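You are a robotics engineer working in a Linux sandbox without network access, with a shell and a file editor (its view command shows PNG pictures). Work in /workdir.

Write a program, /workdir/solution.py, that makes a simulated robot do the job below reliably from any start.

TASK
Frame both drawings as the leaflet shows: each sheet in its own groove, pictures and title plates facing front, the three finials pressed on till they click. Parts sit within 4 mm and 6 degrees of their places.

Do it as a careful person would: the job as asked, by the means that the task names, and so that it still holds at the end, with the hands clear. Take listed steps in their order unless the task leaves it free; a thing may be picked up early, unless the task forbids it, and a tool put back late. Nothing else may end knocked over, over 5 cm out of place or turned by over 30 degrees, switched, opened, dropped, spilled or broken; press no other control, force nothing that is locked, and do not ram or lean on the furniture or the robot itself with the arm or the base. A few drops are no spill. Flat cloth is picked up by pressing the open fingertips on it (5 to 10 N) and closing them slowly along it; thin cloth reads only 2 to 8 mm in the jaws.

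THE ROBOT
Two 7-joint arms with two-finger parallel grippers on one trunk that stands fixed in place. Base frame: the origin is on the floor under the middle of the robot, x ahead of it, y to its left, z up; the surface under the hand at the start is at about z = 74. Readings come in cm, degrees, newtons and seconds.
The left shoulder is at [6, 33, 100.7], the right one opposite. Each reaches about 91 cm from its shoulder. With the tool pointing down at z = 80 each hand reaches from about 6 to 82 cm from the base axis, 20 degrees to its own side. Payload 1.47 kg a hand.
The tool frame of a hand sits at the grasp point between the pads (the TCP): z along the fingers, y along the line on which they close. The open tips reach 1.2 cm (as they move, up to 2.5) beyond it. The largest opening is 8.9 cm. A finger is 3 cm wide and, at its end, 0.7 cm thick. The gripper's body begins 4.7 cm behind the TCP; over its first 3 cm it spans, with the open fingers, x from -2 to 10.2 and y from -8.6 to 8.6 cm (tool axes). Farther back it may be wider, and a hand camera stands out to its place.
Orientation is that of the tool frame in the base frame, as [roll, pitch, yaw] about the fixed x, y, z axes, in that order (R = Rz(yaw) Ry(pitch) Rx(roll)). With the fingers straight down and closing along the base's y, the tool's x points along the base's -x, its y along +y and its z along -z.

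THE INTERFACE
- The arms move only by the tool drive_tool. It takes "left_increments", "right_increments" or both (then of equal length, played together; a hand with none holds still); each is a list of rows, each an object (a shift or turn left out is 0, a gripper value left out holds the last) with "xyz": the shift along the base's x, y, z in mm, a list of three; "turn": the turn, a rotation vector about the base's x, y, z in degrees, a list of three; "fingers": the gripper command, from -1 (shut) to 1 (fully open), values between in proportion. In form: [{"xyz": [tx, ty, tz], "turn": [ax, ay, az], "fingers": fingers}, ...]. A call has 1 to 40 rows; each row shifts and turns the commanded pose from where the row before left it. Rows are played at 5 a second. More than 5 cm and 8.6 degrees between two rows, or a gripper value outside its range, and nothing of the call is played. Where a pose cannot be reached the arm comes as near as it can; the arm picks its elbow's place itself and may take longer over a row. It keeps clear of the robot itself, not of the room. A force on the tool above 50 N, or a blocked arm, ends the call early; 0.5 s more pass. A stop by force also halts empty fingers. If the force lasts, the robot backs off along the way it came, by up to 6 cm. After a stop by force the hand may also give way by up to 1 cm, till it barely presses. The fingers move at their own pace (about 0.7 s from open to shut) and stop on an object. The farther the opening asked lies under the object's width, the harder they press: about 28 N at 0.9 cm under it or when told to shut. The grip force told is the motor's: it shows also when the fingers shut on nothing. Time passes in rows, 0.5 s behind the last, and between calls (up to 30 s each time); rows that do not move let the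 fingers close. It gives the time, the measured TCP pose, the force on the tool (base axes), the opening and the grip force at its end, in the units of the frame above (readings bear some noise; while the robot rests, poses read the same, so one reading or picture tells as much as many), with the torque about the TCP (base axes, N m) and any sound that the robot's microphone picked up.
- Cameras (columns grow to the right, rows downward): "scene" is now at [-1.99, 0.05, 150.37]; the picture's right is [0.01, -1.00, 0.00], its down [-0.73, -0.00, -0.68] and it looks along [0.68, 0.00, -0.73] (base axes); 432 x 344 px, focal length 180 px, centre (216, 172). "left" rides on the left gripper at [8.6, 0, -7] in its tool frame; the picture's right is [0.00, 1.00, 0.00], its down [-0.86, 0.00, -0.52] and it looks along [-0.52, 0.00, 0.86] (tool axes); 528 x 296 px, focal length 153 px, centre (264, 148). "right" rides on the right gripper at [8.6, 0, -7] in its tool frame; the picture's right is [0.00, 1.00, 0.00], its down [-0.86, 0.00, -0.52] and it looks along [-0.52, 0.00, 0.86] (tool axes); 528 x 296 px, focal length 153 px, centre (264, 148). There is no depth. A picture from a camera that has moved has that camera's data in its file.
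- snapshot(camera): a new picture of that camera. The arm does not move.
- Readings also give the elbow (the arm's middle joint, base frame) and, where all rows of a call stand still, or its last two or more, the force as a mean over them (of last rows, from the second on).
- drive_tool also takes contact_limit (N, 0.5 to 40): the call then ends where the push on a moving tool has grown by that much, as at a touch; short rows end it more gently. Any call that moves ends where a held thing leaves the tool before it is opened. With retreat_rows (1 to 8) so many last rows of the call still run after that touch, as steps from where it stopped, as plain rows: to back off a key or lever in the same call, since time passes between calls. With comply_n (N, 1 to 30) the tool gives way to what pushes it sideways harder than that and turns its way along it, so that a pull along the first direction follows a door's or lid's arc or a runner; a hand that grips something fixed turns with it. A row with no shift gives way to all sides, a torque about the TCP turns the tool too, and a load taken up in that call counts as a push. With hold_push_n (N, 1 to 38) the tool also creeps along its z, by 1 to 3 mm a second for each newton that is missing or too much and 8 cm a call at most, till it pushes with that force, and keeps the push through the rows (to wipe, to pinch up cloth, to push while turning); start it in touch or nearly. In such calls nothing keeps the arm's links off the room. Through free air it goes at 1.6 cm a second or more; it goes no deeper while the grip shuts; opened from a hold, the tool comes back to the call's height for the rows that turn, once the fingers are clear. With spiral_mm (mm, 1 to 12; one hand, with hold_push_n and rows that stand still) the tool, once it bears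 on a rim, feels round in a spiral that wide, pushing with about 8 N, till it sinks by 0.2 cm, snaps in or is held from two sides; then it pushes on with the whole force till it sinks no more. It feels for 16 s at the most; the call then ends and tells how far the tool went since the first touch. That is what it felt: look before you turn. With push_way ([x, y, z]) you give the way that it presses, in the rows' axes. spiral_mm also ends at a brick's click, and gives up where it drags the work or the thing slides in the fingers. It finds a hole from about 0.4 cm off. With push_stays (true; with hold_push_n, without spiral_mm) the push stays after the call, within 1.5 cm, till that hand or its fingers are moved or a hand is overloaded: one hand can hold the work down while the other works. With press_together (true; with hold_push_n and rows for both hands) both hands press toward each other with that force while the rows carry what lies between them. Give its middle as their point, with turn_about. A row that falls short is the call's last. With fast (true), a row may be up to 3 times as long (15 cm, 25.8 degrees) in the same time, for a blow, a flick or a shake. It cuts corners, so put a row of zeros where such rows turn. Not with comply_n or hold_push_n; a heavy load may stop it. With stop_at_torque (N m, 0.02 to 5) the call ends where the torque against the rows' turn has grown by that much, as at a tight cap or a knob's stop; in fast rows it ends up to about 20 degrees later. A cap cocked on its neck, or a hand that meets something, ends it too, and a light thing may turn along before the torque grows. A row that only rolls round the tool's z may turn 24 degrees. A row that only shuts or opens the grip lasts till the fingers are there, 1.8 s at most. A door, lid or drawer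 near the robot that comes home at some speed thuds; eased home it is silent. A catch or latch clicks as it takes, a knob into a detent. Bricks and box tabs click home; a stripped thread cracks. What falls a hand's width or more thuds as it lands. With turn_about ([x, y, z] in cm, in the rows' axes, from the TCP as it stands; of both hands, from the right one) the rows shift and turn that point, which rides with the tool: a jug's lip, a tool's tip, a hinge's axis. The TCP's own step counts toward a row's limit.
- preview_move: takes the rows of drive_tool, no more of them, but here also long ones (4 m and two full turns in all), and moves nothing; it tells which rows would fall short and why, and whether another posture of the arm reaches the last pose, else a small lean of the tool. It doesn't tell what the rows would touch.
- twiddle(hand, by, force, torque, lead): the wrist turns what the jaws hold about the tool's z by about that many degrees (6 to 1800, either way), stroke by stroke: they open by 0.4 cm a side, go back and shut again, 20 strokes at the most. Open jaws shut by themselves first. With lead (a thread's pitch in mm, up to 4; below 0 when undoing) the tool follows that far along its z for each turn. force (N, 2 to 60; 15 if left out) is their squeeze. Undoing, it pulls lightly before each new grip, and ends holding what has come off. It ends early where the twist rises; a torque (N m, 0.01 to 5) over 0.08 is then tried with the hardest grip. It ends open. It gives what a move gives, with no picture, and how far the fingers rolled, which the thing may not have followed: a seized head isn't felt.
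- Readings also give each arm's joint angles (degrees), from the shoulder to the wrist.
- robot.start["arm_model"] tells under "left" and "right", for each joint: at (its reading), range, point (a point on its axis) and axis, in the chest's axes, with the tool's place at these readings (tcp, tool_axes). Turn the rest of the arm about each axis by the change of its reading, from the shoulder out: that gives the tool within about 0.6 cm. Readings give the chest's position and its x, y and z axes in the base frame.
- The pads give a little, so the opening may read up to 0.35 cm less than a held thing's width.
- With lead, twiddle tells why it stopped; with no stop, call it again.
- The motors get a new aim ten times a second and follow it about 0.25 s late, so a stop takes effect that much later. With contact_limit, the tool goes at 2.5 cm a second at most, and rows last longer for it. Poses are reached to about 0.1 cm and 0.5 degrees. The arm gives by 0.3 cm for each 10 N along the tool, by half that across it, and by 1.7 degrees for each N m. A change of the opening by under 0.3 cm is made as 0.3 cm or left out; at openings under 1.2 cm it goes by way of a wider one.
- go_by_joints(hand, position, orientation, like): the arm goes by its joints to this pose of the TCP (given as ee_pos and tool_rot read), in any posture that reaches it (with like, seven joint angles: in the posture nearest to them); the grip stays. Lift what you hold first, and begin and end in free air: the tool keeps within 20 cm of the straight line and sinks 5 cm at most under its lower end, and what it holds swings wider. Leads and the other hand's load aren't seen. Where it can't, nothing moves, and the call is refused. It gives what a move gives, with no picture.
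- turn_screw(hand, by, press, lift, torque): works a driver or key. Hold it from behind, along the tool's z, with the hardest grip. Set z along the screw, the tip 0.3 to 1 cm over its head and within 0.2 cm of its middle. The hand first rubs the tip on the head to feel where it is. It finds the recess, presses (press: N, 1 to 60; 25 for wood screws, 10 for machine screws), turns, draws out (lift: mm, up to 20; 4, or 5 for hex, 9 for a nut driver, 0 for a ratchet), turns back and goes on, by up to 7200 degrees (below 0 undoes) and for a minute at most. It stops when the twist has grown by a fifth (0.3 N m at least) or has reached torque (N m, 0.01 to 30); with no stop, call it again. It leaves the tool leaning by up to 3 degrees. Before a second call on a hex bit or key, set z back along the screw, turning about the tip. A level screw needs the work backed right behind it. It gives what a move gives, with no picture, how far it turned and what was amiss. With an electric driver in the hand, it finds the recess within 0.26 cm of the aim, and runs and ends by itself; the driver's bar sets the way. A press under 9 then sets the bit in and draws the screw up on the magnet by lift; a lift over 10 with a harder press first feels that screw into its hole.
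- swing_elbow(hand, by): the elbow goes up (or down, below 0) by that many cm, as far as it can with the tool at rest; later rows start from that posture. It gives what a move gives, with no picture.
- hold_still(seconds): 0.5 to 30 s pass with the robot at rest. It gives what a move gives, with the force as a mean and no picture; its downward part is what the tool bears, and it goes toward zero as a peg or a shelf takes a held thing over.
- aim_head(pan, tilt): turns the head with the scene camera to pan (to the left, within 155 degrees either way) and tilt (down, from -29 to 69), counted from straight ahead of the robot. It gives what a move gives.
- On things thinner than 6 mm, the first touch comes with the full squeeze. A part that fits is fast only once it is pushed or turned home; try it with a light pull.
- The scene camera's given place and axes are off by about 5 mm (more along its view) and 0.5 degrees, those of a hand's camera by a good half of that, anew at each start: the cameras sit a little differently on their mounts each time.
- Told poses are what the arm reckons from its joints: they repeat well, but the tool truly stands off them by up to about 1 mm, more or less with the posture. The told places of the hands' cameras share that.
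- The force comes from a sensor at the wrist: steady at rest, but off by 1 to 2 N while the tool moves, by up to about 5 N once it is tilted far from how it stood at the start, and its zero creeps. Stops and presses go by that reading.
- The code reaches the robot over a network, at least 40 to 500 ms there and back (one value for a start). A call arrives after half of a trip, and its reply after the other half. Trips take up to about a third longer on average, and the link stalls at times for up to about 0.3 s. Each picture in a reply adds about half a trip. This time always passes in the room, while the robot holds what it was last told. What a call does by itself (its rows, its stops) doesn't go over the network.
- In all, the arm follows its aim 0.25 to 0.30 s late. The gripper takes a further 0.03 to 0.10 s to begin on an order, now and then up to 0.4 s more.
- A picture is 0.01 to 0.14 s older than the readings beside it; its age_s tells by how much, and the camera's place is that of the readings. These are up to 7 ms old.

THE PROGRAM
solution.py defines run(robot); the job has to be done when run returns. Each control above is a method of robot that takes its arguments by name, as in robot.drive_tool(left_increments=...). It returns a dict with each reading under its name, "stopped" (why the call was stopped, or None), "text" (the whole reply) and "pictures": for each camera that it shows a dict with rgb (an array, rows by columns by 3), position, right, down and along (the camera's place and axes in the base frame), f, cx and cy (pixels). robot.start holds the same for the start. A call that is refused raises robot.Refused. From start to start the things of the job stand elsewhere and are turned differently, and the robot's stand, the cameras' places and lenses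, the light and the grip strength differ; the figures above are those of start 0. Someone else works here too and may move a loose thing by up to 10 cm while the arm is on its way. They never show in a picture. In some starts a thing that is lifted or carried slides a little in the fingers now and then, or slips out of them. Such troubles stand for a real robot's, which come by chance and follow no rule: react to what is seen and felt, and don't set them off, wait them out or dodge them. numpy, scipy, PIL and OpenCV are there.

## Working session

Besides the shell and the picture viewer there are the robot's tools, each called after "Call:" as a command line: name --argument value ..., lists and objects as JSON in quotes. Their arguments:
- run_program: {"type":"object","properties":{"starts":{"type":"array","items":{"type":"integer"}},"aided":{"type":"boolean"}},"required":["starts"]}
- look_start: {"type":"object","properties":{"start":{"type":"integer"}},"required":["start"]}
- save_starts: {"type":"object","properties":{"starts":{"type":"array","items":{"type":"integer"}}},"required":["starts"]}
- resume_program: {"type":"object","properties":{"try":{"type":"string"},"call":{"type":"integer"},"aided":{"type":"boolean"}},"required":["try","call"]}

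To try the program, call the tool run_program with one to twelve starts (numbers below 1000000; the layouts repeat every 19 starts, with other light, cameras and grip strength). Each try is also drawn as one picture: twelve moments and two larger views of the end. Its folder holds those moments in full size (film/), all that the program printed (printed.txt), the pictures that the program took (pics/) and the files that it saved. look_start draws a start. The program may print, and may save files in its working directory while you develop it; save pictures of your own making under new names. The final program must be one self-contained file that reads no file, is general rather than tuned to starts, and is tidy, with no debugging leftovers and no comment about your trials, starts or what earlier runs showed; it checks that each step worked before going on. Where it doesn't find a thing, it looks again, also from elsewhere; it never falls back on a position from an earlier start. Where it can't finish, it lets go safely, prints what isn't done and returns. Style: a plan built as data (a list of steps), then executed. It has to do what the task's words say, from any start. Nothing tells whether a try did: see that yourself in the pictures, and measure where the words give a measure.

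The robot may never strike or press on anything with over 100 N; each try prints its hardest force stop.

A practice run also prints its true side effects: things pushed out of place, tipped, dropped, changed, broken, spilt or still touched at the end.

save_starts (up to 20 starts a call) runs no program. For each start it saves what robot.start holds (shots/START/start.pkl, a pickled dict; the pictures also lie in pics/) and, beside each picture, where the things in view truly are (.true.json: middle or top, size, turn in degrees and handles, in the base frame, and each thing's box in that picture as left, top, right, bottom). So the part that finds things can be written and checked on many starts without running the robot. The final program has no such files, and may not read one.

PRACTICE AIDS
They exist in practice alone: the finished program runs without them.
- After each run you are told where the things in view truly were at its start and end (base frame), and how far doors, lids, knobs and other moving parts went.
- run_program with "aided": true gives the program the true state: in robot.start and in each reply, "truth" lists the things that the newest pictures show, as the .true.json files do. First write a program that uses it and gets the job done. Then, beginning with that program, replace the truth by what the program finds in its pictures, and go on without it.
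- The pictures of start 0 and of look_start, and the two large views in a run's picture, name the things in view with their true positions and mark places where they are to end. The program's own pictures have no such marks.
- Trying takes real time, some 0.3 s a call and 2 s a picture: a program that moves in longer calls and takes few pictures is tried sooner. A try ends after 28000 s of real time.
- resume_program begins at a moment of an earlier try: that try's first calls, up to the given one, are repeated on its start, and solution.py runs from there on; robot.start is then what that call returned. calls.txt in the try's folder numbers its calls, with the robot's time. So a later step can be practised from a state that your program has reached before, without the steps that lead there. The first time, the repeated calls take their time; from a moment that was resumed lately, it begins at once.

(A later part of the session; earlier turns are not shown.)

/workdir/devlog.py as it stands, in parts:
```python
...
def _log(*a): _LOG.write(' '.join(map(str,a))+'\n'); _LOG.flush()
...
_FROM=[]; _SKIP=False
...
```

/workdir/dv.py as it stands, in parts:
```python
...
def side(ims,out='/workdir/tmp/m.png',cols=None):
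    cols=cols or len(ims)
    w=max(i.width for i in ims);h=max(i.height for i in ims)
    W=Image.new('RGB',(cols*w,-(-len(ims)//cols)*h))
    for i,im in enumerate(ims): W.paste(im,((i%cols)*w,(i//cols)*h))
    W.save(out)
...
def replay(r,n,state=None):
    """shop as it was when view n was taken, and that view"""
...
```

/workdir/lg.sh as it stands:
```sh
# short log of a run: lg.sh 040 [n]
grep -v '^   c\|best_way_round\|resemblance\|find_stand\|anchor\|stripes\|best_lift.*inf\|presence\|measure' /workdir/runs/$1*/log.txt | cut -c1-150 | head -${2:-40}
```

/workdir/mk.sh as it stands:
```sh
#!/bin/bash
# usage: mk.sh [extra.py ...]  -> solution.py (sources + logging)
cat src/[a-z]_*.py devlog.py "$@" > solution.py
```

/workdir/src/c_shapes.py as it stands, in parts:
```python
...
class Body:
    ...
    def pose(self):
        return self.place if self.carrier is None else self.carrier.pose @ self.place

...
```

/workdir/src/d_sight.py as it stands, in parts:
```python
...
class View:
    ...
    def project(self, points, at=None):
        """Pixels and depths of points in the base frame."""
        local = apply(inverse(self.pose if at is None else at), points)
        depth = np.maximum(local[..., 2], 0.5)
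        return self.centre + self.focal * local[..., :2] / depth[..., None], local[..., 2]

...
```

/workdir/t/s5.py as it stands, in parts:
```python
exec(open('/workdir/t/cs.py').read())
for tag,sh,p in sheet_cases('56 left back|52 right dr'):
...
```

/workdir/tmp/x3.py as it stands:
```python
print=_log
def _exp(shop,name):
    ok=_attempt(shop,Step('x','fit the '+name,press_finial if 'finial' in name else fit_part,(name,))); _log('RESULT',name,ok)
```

```bash
cd /workdir; cat > go.sh <<'E'
# usage: go.sh RUN:CALL ...   (step words are taken from the log's STEP line of that call)
cd /workdir; ./py - "$@" <<'P'
import sys,glob,re
D={}
for a in sys.argv[1:]:
    r,c=a.split(':'); d=glob.glob(f'/workdir/runs/{r}')[0]
    w=re.findall(r'STEP (.*) c'+c+r'\n',open(d+'/log.txt').read())[-1]
    t=float(re.search(r'^'+c+r' (\S+) s',open(d+'/calls.txt').read(),re.M)[1])
    D[t]=(w,open(f'{d}/state_c{c}.pkl','rb').read(),int(c)); print(r,c,w)
open('/workdir/tmp/extra.py','w').write(f'''_CASES={D!r}
_run3=run
def run(robot):
    w,s,c=_CASES[min(_CASES,key=lambda t:abs(t-robot.start["t"]))]; _FROM[:]=[w,s]; _N[1]=c; _W[0]=w; _run3(robot)
_W=[None]
def _once(shop,name):
    try: _exp(shop,name)
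    except Trouble as e: _log('TROUBLE',e)
    raise SystemExit
_mp=make_plan
def make_plan(): return [s._replace(action=_once) if s.words==_W[0] else s for s in _mp()]
''')
P
./mk.sh tmp/extra.py ${X:-tmp/x3.py}
E
./go.sh 039_start50:179 039_start48:137 039_start53:213 039_start47:231 039_start49:200 039_start52:171 039_start51:197 039_start57:248
```

```text
039_start50 179 fit the right drawing
039_start48 137 fit the right backing
039_start53 213 fit the right mount
039_start47 231 fit the right backing
039_start49 200 fit the left drawing
039_start52 171 fit the right drawing
039_start51 197 fit the left drawing
039_start57 248 fit the right drawing
```

Call:
resume_program --try "039_start50" --call 179 --aided true

```text
start 50: the program ran to its end; ended at 600 s after 90 calls; force stops 0; side effects: none; picture: runs/041_start50/film.png
truly, at the start (base frame, cm): frame plinth middle [59.9, 6.3, 75.2], turned 3.0 degrees; end post middle [64.0, 24.0, 82.9], turned -90.0 degrees; middle post middle [64.0, 18.2, 82.9], turned -90.0 degrees; end post middle [64.1, -30.1, 82.9], turned 91.0 degrees; glazing pane middle [60.5, 34.0, 81.1], turned -90.0 degrees; window mount middle [55.8, 34.0, 81.2], turned -90.0 degrees; pot study middle [51.5, 34.0, 81.1], turned -90.0 degrees; backing board middle [65.0, 34.0, 81.1], turned -90.0 degrees; gold title plate middle [51.5, 24.0, 76.4], turned -90.0 degrees; glazing pane middle [60.8, -40.2, 81.1], turned -89.0 degrees; window mount middle [56.1, -40.3, 81.2], turned -89.0 degrees; leaf study middle [51.8, -40.4, 81.1], turned -89.0 degrees; backing board middle [65.3, -40.1, 81.1], turned -89.0 degrees; silver title plate middle [51.6, -30.4, 76.4], turned -89.0 degrees; top rail middle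 [62.0, -24.3, 77.2], turned 1.0 degrees; finial middle [57.0, 24.0, 77.3], turned -90.0 degrees
truly, at the end (base frame, cm): frame plinth middle [51.8, -3.0, 75.2], turned -89.0 degrees; end post middle [52.9, 9.2, 83.5], turned -88.0 degrees; middle post middle [53.2, -3.0, 83.5], turned -89.0 degrees; end post middle [53.6, -15.2, 83.5], turned 91.0 degrees; glazing pane middle [60.5, 34.0, 81.1], turned -90.0 degrees; window mount middle [55.8, 34.0, 81.2], turned -90.0 degrees; pot study middle [53.4, 3.1, 83.2], turned -88.0 degrees; backing board middle [54.0, 3.0, 83.2], turned -88.0 degrees; gold title plate middle [51.5, 24.0, 76.4], turned -90.0 degrees; glazing pane middle [60.6, -39.9, 81.1], turned -90.0 degrees; window mount middle [55.8, -39.9, 81.1], turned -90.0 degrees; leaf study middle [53.7, -9.0, 83.2], turned -89.0 degrees; backing board middle [54.3, -9.0, 83.2], turned -88.0 degrees; silver title plate middle [51.6, -29.9, 76.4], turned -90.0 degrees; top rail middle [62.1, -24.0, 77.2], turned 0.0 degrees; finial middle [57.0, 24.0, 77.3], turned -90.0 degrees
```

Call:
resume_program --try "039_start48" --call 137 --aided true

```text
start 48: the program ran to its end; ended at 357 s after 23 calls; force stops 0; side effects: none; picture: runs/042_start48/film.png
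truly, at the start (base frame, cm): frame plinth middle [66.5, 3.8, 75.2], turned 101.0 degrees; end post middle [68.7, 30.5, 82.9], turned -91.0 degrees; middle post middle [68.6, 24.7, 82.9], turned -91.0 degrees; end post middle [69.0, -23.0, 82.9], turned 90.0 degrees; glazing pane middle [65.3, 40.6, 81.1], turned -91.0 degrees; window mount middle [60.6, 40.6, 81.2], turned -91.0 degrees; pot study middle [56.3, 40.7, 81.1], turned -91.0 degrees; backing board middle [69.8, 40.5, 81.1], turned -91.0 degrees; gold title plate middle [56.2, 30.7, 76.4], turned -91.0 degrees; glazing pane middle [65.5, -33.0, 81.1], turned -90.0 degrees; window mount middle [60.8, -33.0, 81.2], turned -90.0 degrees; leaf study middle [56.5, -33.0, 81.1], turned -90.0 degrees; backing board middle [70.0, -33.0, 81.1], turned -90.0 degrees; silver title plate middle [56.5, -23.0, 76.4], turned -90.0 degrees; top rail middle [67.0, -17.1, 77.2], turned 0.0 degrees; finial middle [63.0, 30.2, 76.7], turned -9.0 degrees
truly, at the end (base frame, cm): frame plinth middle [54.1, 3.8, 75.2], turned -93.0 degrees; end post middle [56.1, 15.8, 83.5], turned -93.0 degrees; middle post middle [55.4, 3.7, 83.5], turned -93.0 degrees; end post middle [54.9, -8.5, 83.5], turned 87.0 degrees; glazing pane middle [65.3, 40.6, 81.1], turned -91.0 degrees; window mount middle [60.6, 40.6, 81.2], turned -91.0 degrees; pot study middle [56.3, 40.7, 81.1], turned -91.0 degrees; backing board middle [56.7, 9.8, 83.2], turned -93.0 degrees; gold title plate middle [56.2, 30.7, 76.4], turned -91.0 degrees; glazing pane middle [65.5, -33.0, 81.1], turned -90.0 degrees; window mount middle [61.0, -33.0, 81.1], turned -90.0 degrees; leaf study middle [56.5, -33.0, 81.1], turned -90.0 degrees; backing board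 middle [76.8, -44.9, 74.1], turned -90.0 degrees; silver title plate middle [56.5, -23.0, 76.4], turned -90.0 degrees; top rail middle [67.0, -17.1, 77.2], turned 0.0 degrees; finial middle [61.6, 24.8, 77.3], turned -91.0 degrees
```

Call:
resume_program --try "039_start53" --call 213 --aided true

```text
start 53: the program ran to its end; ended at 884 s after 132 calls; force stops 0; side effects: none; picture: runs/043_start53/film.png
truly, at the start (base frame, cm): frame plinth middle [57.7, -5.6, 75.2], turned -17.0 degrees; end post middle [63.9, 27.1, 82.9], turned -88.0 degrees; middle post middle [64.2, 21.3, 82.9], turned -88.0 degrees; end post middle [63.2, -29.5, 82.9], turned 93.0 degrees; glazing pane middle [60.1, 37.0, 81.1], turned -88.0 degrees; window mount middle [55.4, 36.8, 81.2], turned -88.0 degrees; pot study middle [51.1, 36.6, 81.1], turned -88.0 degrees; backing board middle [64.6, 37.1, 81.1], turned -88.0 degrees; gold title plate middle [51.5, 26.6, 76.4], turned -88.0 degrees; glazing pane middle [60.2, -39.7, 81.1], turned -87.0 degrees; window mount middle [55.5, -39.9, 81.2], turned -87.0 degrees; leaf study middle [51.2, -40.1, 81.1], turned -87.0 degrees; backing board middle [64.7, -39.4, 81.1], turned -87.0 degrees; silver title plate middle [50.7, -30.1, 76.4], turned -87.0 degrees; top rail middle [60.9, -23.7, 77.2], turned 3.0 degrees; finial middle [58.5, 28.5, 76.7], turned 38.0 degrees
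truly, at the end (base frame, cm): frame plinth middle [51.2, -1.1, 75.2], turned -88.0 degrees; end post middle [52.3, 11.1, 83.5], turned -88.0 degrees; middle post middle [52.7, -1.1, 83.5], turned -88.0 degrees; end post middle [53.1, -13.3, 83.5], turned 92.0 degrees; glazing pane middle [60.1, 36.9, 81.1], turned -88.0 degrees; window mount middle [52.2, 4.9, 83.2], turned -88.0 degrees; pot study middle [52.8, 4.9, 83.2], turned -88.0 degrees; backing board middle [53.4, 4.9, 83.2], turned -88.0 degrees; gold title plate middle [51.5, 26.6, 76.4], turned -88.0 degrees; glazing pane middle [60.1, -39.4, 81.1], turned -87.0 degrees; window mount middle [52.5, -7.1, 83.2], turned -88.0 degrees; leaf study middle [53.2, -7.3, 83.2], turned -88.0 degrees; backing board middle [53.8, -7.2, 83.2], turned -88.0 degrees; silver title plate middle [50.6, -29.9, 76.4], turned -87.0 degrees; top rail middle [60.8, -23.5, 77.2], turned 3.0 degrees; finial middle [58.5, 28.5, 76.7], turned 38.0 degrees
```

```bash
cd /workdir; for r in 041 042 043; do echo == $r; ./lg.sh $r 36; done
```

```text
== 041
STEP fit the right drawing c179
 hunt right drawing 0.82 [ 44.66 -40.36  75.53] up [0.01 0.99 0.16] [7.3s]
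 hunt right drawing 0.67 [ 44.6  -40.36  75.4 ] up [-0.    0.99 -0.17] [4.1s]
 hunt right drawing 0.65 [ 44.6  -40.33  75.43] up [-0.01  0.99  0.17] [5.4s]
 inspect right drawing True err [0.   0.07 0.13] yaw 0.2 tilt 100 [10.3s]
 choose_carry False [0.2s]
 best_slide right cost 30 push op 6.0 lean 15 by [-6.   -0.12  0.  ] [1.4s]
 drag [ 38.6  -40.45  75.43] -179 [1.6s]
 hunt right drawing 0.39 [ 42.86 -40.51  75.27] up [-0.    0.99  0.15] [4.1s]
 hunt right drawing 0.52 [ 42.85 -40.52  75.25] up [-0.    0.99  0.14] [5.5s]
 hunt right drawing 0.54 [ 42.84 -40.52  75.24] up [-0.    0.99  0.14] [7.4s]
 hunt right drawing 0.62 [ 42.85 -40.52  75.24] up [ 0.    0.99 -0.14] [9.4s]
 inspect right drawing True err [0.05 0.08 0.14] yaw 0.2 tilt 98 [28.6s]
 choose_carry False [0.2s]
 best_slide right cost 26 push op 6.0 lean 15 by [  0.3 -15.    0. ] [3.1s]
 drag [ 43.15 -55.51  75.24] -179 [3.2s]
 hunt right drawing 0.72 [ 43.15 -54.77  74.21] up [-0.  1.  0.] [4.4s]
 inspect right drawing True err [-0.05  0.03  0.11] yaw 0.2 tilt 90 [4.7s]
 choose_carry False [0.2s]
 best_lift [ 39.04 -30.63  74.21] 14.8 left pry True lean 0 [0.1s]
 best_lift [ 38.97 -27.63  74.21] 14.2 left pry True lean 0 [0.2s]
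 best_lift [ 55.66 -55.83  74.21] 8.7 right pry True lean 0 [0.2s]
 best_lift [ 58.66 -55.76  74.21] 8.7 right pry True lean 0 [0.2s]
 best_lift [ 62.66 -55.67  74.21] 8.7 right pry True lean 0 [0.2s]
 best_lift [ 55.66 -55.83  74.21] 8.7 right pry True lean 0 [0.2s]
 best_lift [ 66.66 -55.57  74.21] 8.9 right pry True lean 0 [0.2s]
 best_lift [ 58.66 -55.76  74.21] 8.7 right pry True lean 0 [0.2s]
 best_slide right cost 35 press op 8.9 lean 8 by [5.61 5.55 0.  ] [3.7s]
 drag [ 55.66 -55.83  74.21] -89 [3.8s]
 inspect right drawing True err [-0.08  0.07  0.11] yaw -0.3 tilt 90 [0.4s]
 choose_carry False [0.2s]
 best_lift [ 55.82 -55.33  74.21] 9.5 right pry True lean 0 [0.2s]
fit the right drawing: the right drawing could not be raised
 REGAIN
 hunt right drawing 0.70 [ 55.65 -53.47  74.23] up [ 0.  1. -0.] [4.2s]
 hunt right drawing 0.70 [ 55.64 -53.49  74.22] up [-0.  1. -0.] [5.8s]
== 042
STEP fit the right backing c137
 hunt right backing 0.90 [ 77.15 -32.83  76.01] up [-0. -1. -0.] [7.7s]
 hunt right backing 0.72 [ 77.15 -32.83  76.02] up [ 0.  1. -0.] [4.4s]
 inspect right backing True err [-0.05  0.07  0.12] yaw -0.4 tilt 90 [4.9s]
 choose_carry False [0.2s]
 best_slide right cost 39 push op 0.0 lean 0 by [ -0.43 -16.99   0.  ] [1.2s]
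 drag [ 76.72 -49.82  76.02] -1 [1.4s]
 hunt right backing 0.94 [ 76.79 -44.91  74.19] up [-0.  1. -0.] [4.2s]
 inspect right backing True err [-0.01 -0.01  0.09] yaw 0.1 tilt 90 [4.6s]
 choose_carry False [0.2s]
 best_lift [ 70.91 -48.84  74.19] 2.3 right pry True lean 0 [0.2s]
 best_lift [ 70.91 -48.65  74.19] 2.3 right pry True lean 0 [0.2s]
 best_lift [ 66.91 -48.84  74.19] 2.0 right pry True lean 0 [0.2s]
 best_lift [ 66.91 -48.64  74.19] 2.0 right pry True lean 0 [0.2s]
 best_lift [ 62.91 -48.83  74.19] 2.0 right pry True lean 0 [0.2s]
 best_slide None [1.5s]
 !drag: the right backing cannot be moved as it lies
fit the right backing: the right backing cannot be moved as it lies
RESULT right backing False
calls 160 views 8 cpu 22
== 043
STEP fit the right mount c213
 hunt right mount 0.83 [ 48.81 -40.32  75.97] up [ 0.  1. -0.] [9.7s]
 inspect right mount True err [-0.03 -0.02  0.09] yaw -0.5 tilt 90 [0.7s]
 choose_carry False [0.3s]
 best_slide right cost 19 push op 6.0 lean 0 by [  0.64 -14.99   0.  ] [2.8s]
 drag [ 49.41 -55.31  75.99] -178 [2.9s]
 hunt right mount 0.82 [ 48.87 -52.15  74.14] up [-0.  1. -0.] [5.4s]
 inspect right mount True err [-0.03  0.05  0.04] yaw 0.2 tilt 90 [5.8s]
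 choose_carry False [0.3s]
 best_lift [ 38.66 -41.59  74.14] 34.3 right pry True lean 0 [0.2s]
 best_lift [ 38.15 -30.6   74.14] 15.1 left pry True lean 0 [0.1s]
 best_lift [ 38.39 -41.79  74.14] 34.8 right pry True lean 0 [0.2s]
 best_lift [ 38.39 -41.79  74.14] 34.8 right pry True lean 0 [0.2s]
 best_lift [ 38.02 -27.6   74.14] 14.5 left pry True lean 0 [0.2s]
 best_lift [ 55.39 -55.77  74.14] 8.7 right pry True lean 0 [0.2s]
 best_lift [ 55.18 -55.5   74.14] 8.7 right pry True lean 0 [0.2s]
 best_lift [ 58.39 -55.63  74.14] 8.7 right pry True lean 0 [0.2s]
 best_lift [ 62.17 -55.17  74.14] 8.7 right pry True lean 0 [0.2s]
 best_lift [ 58.18 -55.36  74.14] 8.7 right pry True lean 0 [0.2s]
 best_lift [ 62.38 -55.45  74.14] 8.7 right pry True lean 0 [0.2s]
 best_lift [ 66.38 -55.26  74.14] 8.8 right pry True lean 0 [0.3s]
 best_lift [ 66.17 -54.99  74.14] 8.8 right pry True lean 0 [0.2s]
 best_lift [ 37.88 -30.81  74.14] 15.1 left pry True lean 0 [0.2s]
 best_lift [ 37.88 -30.81  74.14] 15.1 left pry True lean 0 [0.2s]
 best_lift [ 37.74 -27.81  74.14] 14.6 left pry True lean 0 [0.1s]
 best_lift [ 37.74 -27.81  74.14] 14.6 left pry True lean 0 [0.1s]
 best_lift [ 55.18 -55.5   74.14] 8.7 right pry True lean 0 [0.2s]
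 best_lift [ 58.18 -55.36  74.14] 8.7 right pry True lean 0 [0.2s]
 best_lift [ 62.17 -55.17  74.14] 8.7 right pry True lean 0 [0.2s]
 best_lift [ 66.17 -54.99  74.14] 8.8 right pry True lean 0 [0.2s]
 best_slide right cost 36 press op 8.9 lean 8 by [  0.08 -10.63   0.  ] [6.5s]
 drag [ 55.39 -55.77  74.14] 93 [6.7s]
 hunt right mount 0.86 [ 60.3  -57.23  74.17] up [ 0.  1. -0.] [5.2s]
 inspect right mount True err [-0.1  -0.03  0.07] yaw -0.6 tilt 90 [5.9s]
 choose_carry False [0.2s]
 best_lift [ 38.61 -41.71  74.17] 36.2 right pry True lean 0 [0.2s]
```

```bash
cd /workdir; sed -i "s/|best_lift.\*inf\\\\/|best_lift\\\\/" lg.sh; cat lg.sh | tail -1; grep -A7 'best_slide' runs/041*/log.txt | grep 'drive' | head -6 | cut -c1-150; echo; grep -B12 -A1 'could not be raised' runs/041*/log.txt | grep 'drive\|raised' | cut -c1-150; ./lg.sh 041 100 | tail -12;  ./lg.sh 043 100 | grep -v 'hunt\|choose_carry F' | tail -n +6; grep -B9 'could not be raised' runs/043*/log.txt | grep 'drive\|raised' | cut -c1-150
```

```text
grep -v '^   c\|best_way_round\|resemblance\|find_stand\|anchor\|stripes\|best_lift\|presence\|measure' /workdir/runs/$1*/log.txt | cut -c1-150 | head -${2:-40}
   c193 t357.5 drive r n40 [52.73, -40.17, 91.43] F [-0.3, 0.0, 0.5] op 5.96  
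   c194 t366.2 drive r n40 [52.73, -40.2, 79.35] F [-0.2, 0.1, 0.3] op 5.96  
   c195 t367.9 drive r n6 [52.69, -40.22, 78.59] F [0.0, 0.2, 0.8] op 5.96 stopped in row 5 (right hand): the force on t 
   c196 t369.0 drive r n2 [52.71, -40.21, 78.68] F [-0.1, 0.1, 0.2] op 5.96  
   c197 t372.1 drive r n12 [46.7, -40.29, 78.71] F [-0.2, 0.3, 0.2] op 5.96  
   c198 t373.0 drive r n1 [46.65, -40.3, 80.16] F [-0.2, 0.1, 0.2] op 5.96  

   c230 t496.4 drive r n15 [55.11, -66.14, 78.75] F [-0.4, 0.5, -0.2] op 4.0  
   c231 t497.4 drive r n2 [55.1, -66.14, 78.75] F [-0.3, 0.5, 0.0] op 4.0  
   c232 t500.9 drive r n14 [55.13, -66.27, 75.9] F [-0.2, 0.5, 0.0] op 4.0  
   c233 t503.9 drive r n11 [54.9, -62.64, 75.95] F [0.1, -2.1, 0.9] op 4.08  
   c234 t512.2 drive r n36 [54.72, -52.36, 87.59] F [-0.6, 0.2, -0.2] op 4.0  
   c235 t513.6 drive r n4 [54.66, -51.29, 86.96] F [-0.7, 0.1, 0.0] op 4.0  
   c236 t515.0 drive r n1 [54.66, -51.26, 86.96] F [-0.7, 0.3, 0.3] op 0.0  
   c237 t516.7 drive r n5 [54.65, -51.27, 89.96] F [-0.7, 0.4, -0.3] op 4.0  
fit the right drawing: the right drawing could not be raised
 inspect right drawing True err [-0.08  0.07  0.11] yaw -0.3 tilt 90 [0.4s]
 choose_carry False [0.2s]
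fit the right drawing: the right drawing could not be raised
 REGAIN
 hunt right drawing 0.70 [ 55.65 -53.47  74.23] up [ 0.  1. -0.] [4.2s]
 hunt right drawing 0.70 [ 55.64 -53.49  74.22] up [-0.  1. -0.] [5.8s]
 inspect right drawing True err [-0.06  0.11  0.12] yaw 0.5 tilt 90 [11.2s]
 choose_carry False [0.3s]
 insert right drawing height 2.11 [0.5s]
 seated right drawing share 0.80 len 27 off [-0.03  0.02  0.11] 0.0
RESULT right drawing True
calls 269 views 25 cpu 78
 best_slide right cost 36 press op 8.9 lean 8 by [  0.08 -10.63   0.  ] [6.5s]
 drag [ 55.39 -55.77  74.14] 93 [6.7s]
 inspect right mount True err [-0.1  -0.03  0.07] yaw -0.6 tilt 90 [5.9s]
 best_slide right cost 36 press op 8.9 lean 8 by [-10.59  -1.9    0.  ] [7.3s]
 drag [ 55.27 -55.72  74.17] 93 [7.4s]
 inspect right mount True err [-0.04  0.01  0.11] yaw 0.4 tilt 90 [6.7s]
 best_slide right cost 38 press op 8.9 lean 8 by [ 3.67 -1.07  0.  ] [7.4s]
 drag [ 66.34 -55.05  74.21] 93 [7.5s]
 inspect right mount True err [-0.07  0.03  0.07] yaw 0.2 tilt 90 [6.6s]
 best_slide right cost 36 press op 8.9 lean 8 by [-5.13  7.73  0.  ] [4.7s]
 drag [ 66.17 -55.2   74.17] -87 [4.8s]
 inspect right mount True err [-0.05  0.03  0.08] yaw 0.3 tilt 90 [6.6s]
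 best_slide right cost 36 press op 8.9 lean 8 by [-5.7   2.64  0.  ] [4.8s]
 drag [ 65.9  -55.06  74.18] -87 [4.9s]
 inspect right mount True err [-0.08  0.03  0.03] yaw 0.3 tilt 90 [6.1s]
 best_slide right cost 37 press op 8.9 lean 8 by [-11.64   1.82  -0.  ] [4.6s]
 drag [ 66.13 -55.09  74.13] -87 [4.7s]
fit the right mount: the right mount does not come to lie well
 REGAIN
 inspect right mount True err [-0.12 -0.03  0.06] yaw -0.1 tilt 90 [5.8s]
 best_slide right cost 39 press op 8.9 lean 8 by [-11.38   1.39   0.  ] [4.3s]
 drag [ 66.25 -55.22  74.16] -87 [4.5s]
 inspect right mount True err [-0.15 -0.03  0.03] yaw 0.2 tilt 90 [6.1s]
 best_slide right cost 37 press op 8.9 lean 8 by [-3.47  0.44  0.  ] [2.5s]
 drag [ 66.22 -55.2   74.13] -87 [2.6s]
 inspect right mount True err [-0.07 -0.03  0.03] yaw -0.2 tilt 90 [6.1s]
 best_slide right cost 37 press op 8.9 lean 8 by [-3.87 -0.68  0.  ] [2.3s]
 drag [ 66.17 -55.2   74.13] -87 [2.5s]
 inspect right mount True err [-0.07 -0.12  0.08] yaw -0.2 tilt 90 [0.6s]
 insert right mount height 1.79 [0.6s]
 seated right mount share 0.65 len 51 off [-0.02  0.62  0.17] 0.2
RESULT right mount True
calls 345 views 32 cpu 126
```

```bash
cd /workdir; grep 'hunt\|best_slide\| drag\|inspect\|n[0-9][0-9] \[.*, 7[456]\.' runs/043*/log.txt | awk '/hunt/{h=$0;next} /inspect/{print h;next} {print}' | sed -n 6,40p | cut -c1-130; cat > t/s6.py <<'E'
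exec(open('/workdir/t/cs.py').read())
ims=[]
for r in ('039_start50','039_start53','039_start48','039_start56'):
    sh,v=replay(r,1); sh2,_=replay(r,20); v.camera=sh2.cameras['scene']; im=Image.fromarray(v.rgb.astype(np.uint8)).resize((648,516)); D=ImageDraw.Draw(im)
    ym=np.mean([b.pose[1,3] for b in sh2.racks.values()]); print(r,ym,[b.pose[:2,3] for b in sh2.racks.values()])
    for y in (-70,-65,-60,60,65,70):
        for x in (30,45,60,75,90):
            p=v.project(np.array([x,y+ym,74.]))[0]*1.5; D.ellipse([*(p-1.5),*(p+1.5)],fill='red')
    ims.append(im)
side(ims,cols=2)
E
./py t/s6.py
```

```text
   c236 t498.3 drive r n21 [48.7, -48.85, 75.69] F [-1.1, 0.7, 4.8] op 8.9 stopped in row 16 (right hand): the force on  
   c237 t507.3 drive r n40 [47.48, -55.79, 75.7] F [-1.3, -0.6, 4.3] op 8.9  
   c238 t512.9 drive r n24 [58.81, -55.75, 75.54] F [-1.1, 0.2, 3.9] op 8.96  
 drag [ 55.39 -55.77  74.14] 93 [6.7s]
 hunt right mount 0.86 [ 60.3  -57.23  74.17] up [ 0.  1. -0.] [5.2s]
 best_slide right cost 36 press op 8.9 lean 8 by [-10.59  -1.9    0.  ] [7.3s]
   c246 t541.4 drive r n17 [64.35, -59.63, 75.72] F [0.0, 0.2, 0.9] op 8.9 stopped in row 12 (right hand): the force on  
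   c247 t550.3 drive r n40 [50.77, -55.97, 75.7] F [0.6, 0.0, 4.8] op 8.93  
   c248 t559.2 drive r n40 [48.23, -60.68, 75.41] F [-1.6, -0.1, 3.9] op 8.93  
   c249 t563.1 drive r n15 [55.64, -60.65, 75.41] F [-1.8, 0.4, 5.3] op 8.9  
 drag [ 55.27 -55.72  74.17] 93 [7.4s]
 hunt right mount 0.82 [ 57.06 -57.49  74.21] up [ 0.  1. -0.] [6.1s]
 best_slide right cost 38 press op 8.9 lean 8 by [ 3.67 -1.07  0.  ] [7.4s]
   c257 t592.9 drive r n17 [52.93, -55.2, 75.71] F [-0.4, 0.1, 1.4] op 8.9 stopped in row 13 (right hand): the force on  
   c258 t601.9 drive r n40 [68.28, -53.48, 75.63] F [-0.9, 0.0, 3.5] op 8.9  
   c259 t610.7 drive r n40 [68.35, -50.13, 75.38] F [1.9, 0.2, 5.0] op 8.96  
 drag [ 66.34 -55.05  74.21] 93 [7.5s]
 hunt right mount 0.84 [ 64.73 -53.67  74.17] up [ 0.  1. -0.] [6.0s]
 best_slide right cost 36 press op 8.9 lean 8 by [-5.13  7.73  0.  ] [4.7s]
   c268 t639.3 drive r n16 [63.43, -56.87, 75.73] F [0.0, 0.0, 1.3] op 8.9 stopped in row 11 (right hand): the force on  
   c269 t647.1 drive r n34 [69.43, -55.35, 75.4] F [-1.8, -1.0, 6.2] op 8.96  
 drag [ 66.17 -55.2   74.17] -87 [4.8s]
 hunt right mount 0.82 [ 64.65 -52.17  74.18] up [-0. -1.  0.] [6.0s]
 best_slide right cost 36 press op 8.9 lean 8 by [-5.7   2.64  0.  ] [4.8s]
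   c277 t674.9 drive r n16 [65.79, -58.01, 75.71] F [-0.1, 0.4, 1.3] op 8.9 stopped in row 12 (right hand): the force on  
   c278 t682.6 drive r n33 [71.82, -54.96, 75.61] F [-2.2, -1.1, 5.4] op 8.9  
 drag [ 65.9  -55.06  74.18] -87 [4.9s]
 hunt right mount 0.83 [ 71.52 -53.37  74.13] up [0. 1. 0.] [5.6s]
 best_slide right cost 37 press op 8.9 lean 8 by [-11.64   1.82  -0.  ] [4.6s]
   c286 t709.1 drive r n17 [74.39, -58.55, 75.7] F [-0.2, 0.1, 1.2] op 8.9 stopped in row 12 (right hand): the force on  
   c287 t716.4 drive r n32 [72.29, -54.69, 75.68] F [0.3, -1.3, 4.2] op 8.9  
 drag [ 66.13 -55.09  74.13] -87 [4.7s]
 hunt right mount 0.84 [ 71.78 -53.73  74.16] up [ 0.  1. -0.] [5.2s]
 best_slide right cost 39 press op 8.9 lean 8 by [-11.38   1.39   0.  ] [4.3s]
   c297 t753.3 drive r n20 [69.89, -50.99, 75.69] F [0.1, 0.3, 1.2] op 8.9 stopped in row 15 (right hand): the force on  
039_start50 -3.031447715255041 [array([61.9 , 28.09]), array([ 62.14, -34.15])]
039_start53 -1.3379257170383276 [array([61.67, 30.97]), array([ 61.28, -33.64])]
039_start48 3.740195507510018 [array([66.68, 34.5 ]), array([ 66.94, -27.02])]
039_start56 1.85987893302981 [array([62.02, 32.95]), array([ 61.84, -29.23])]
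```

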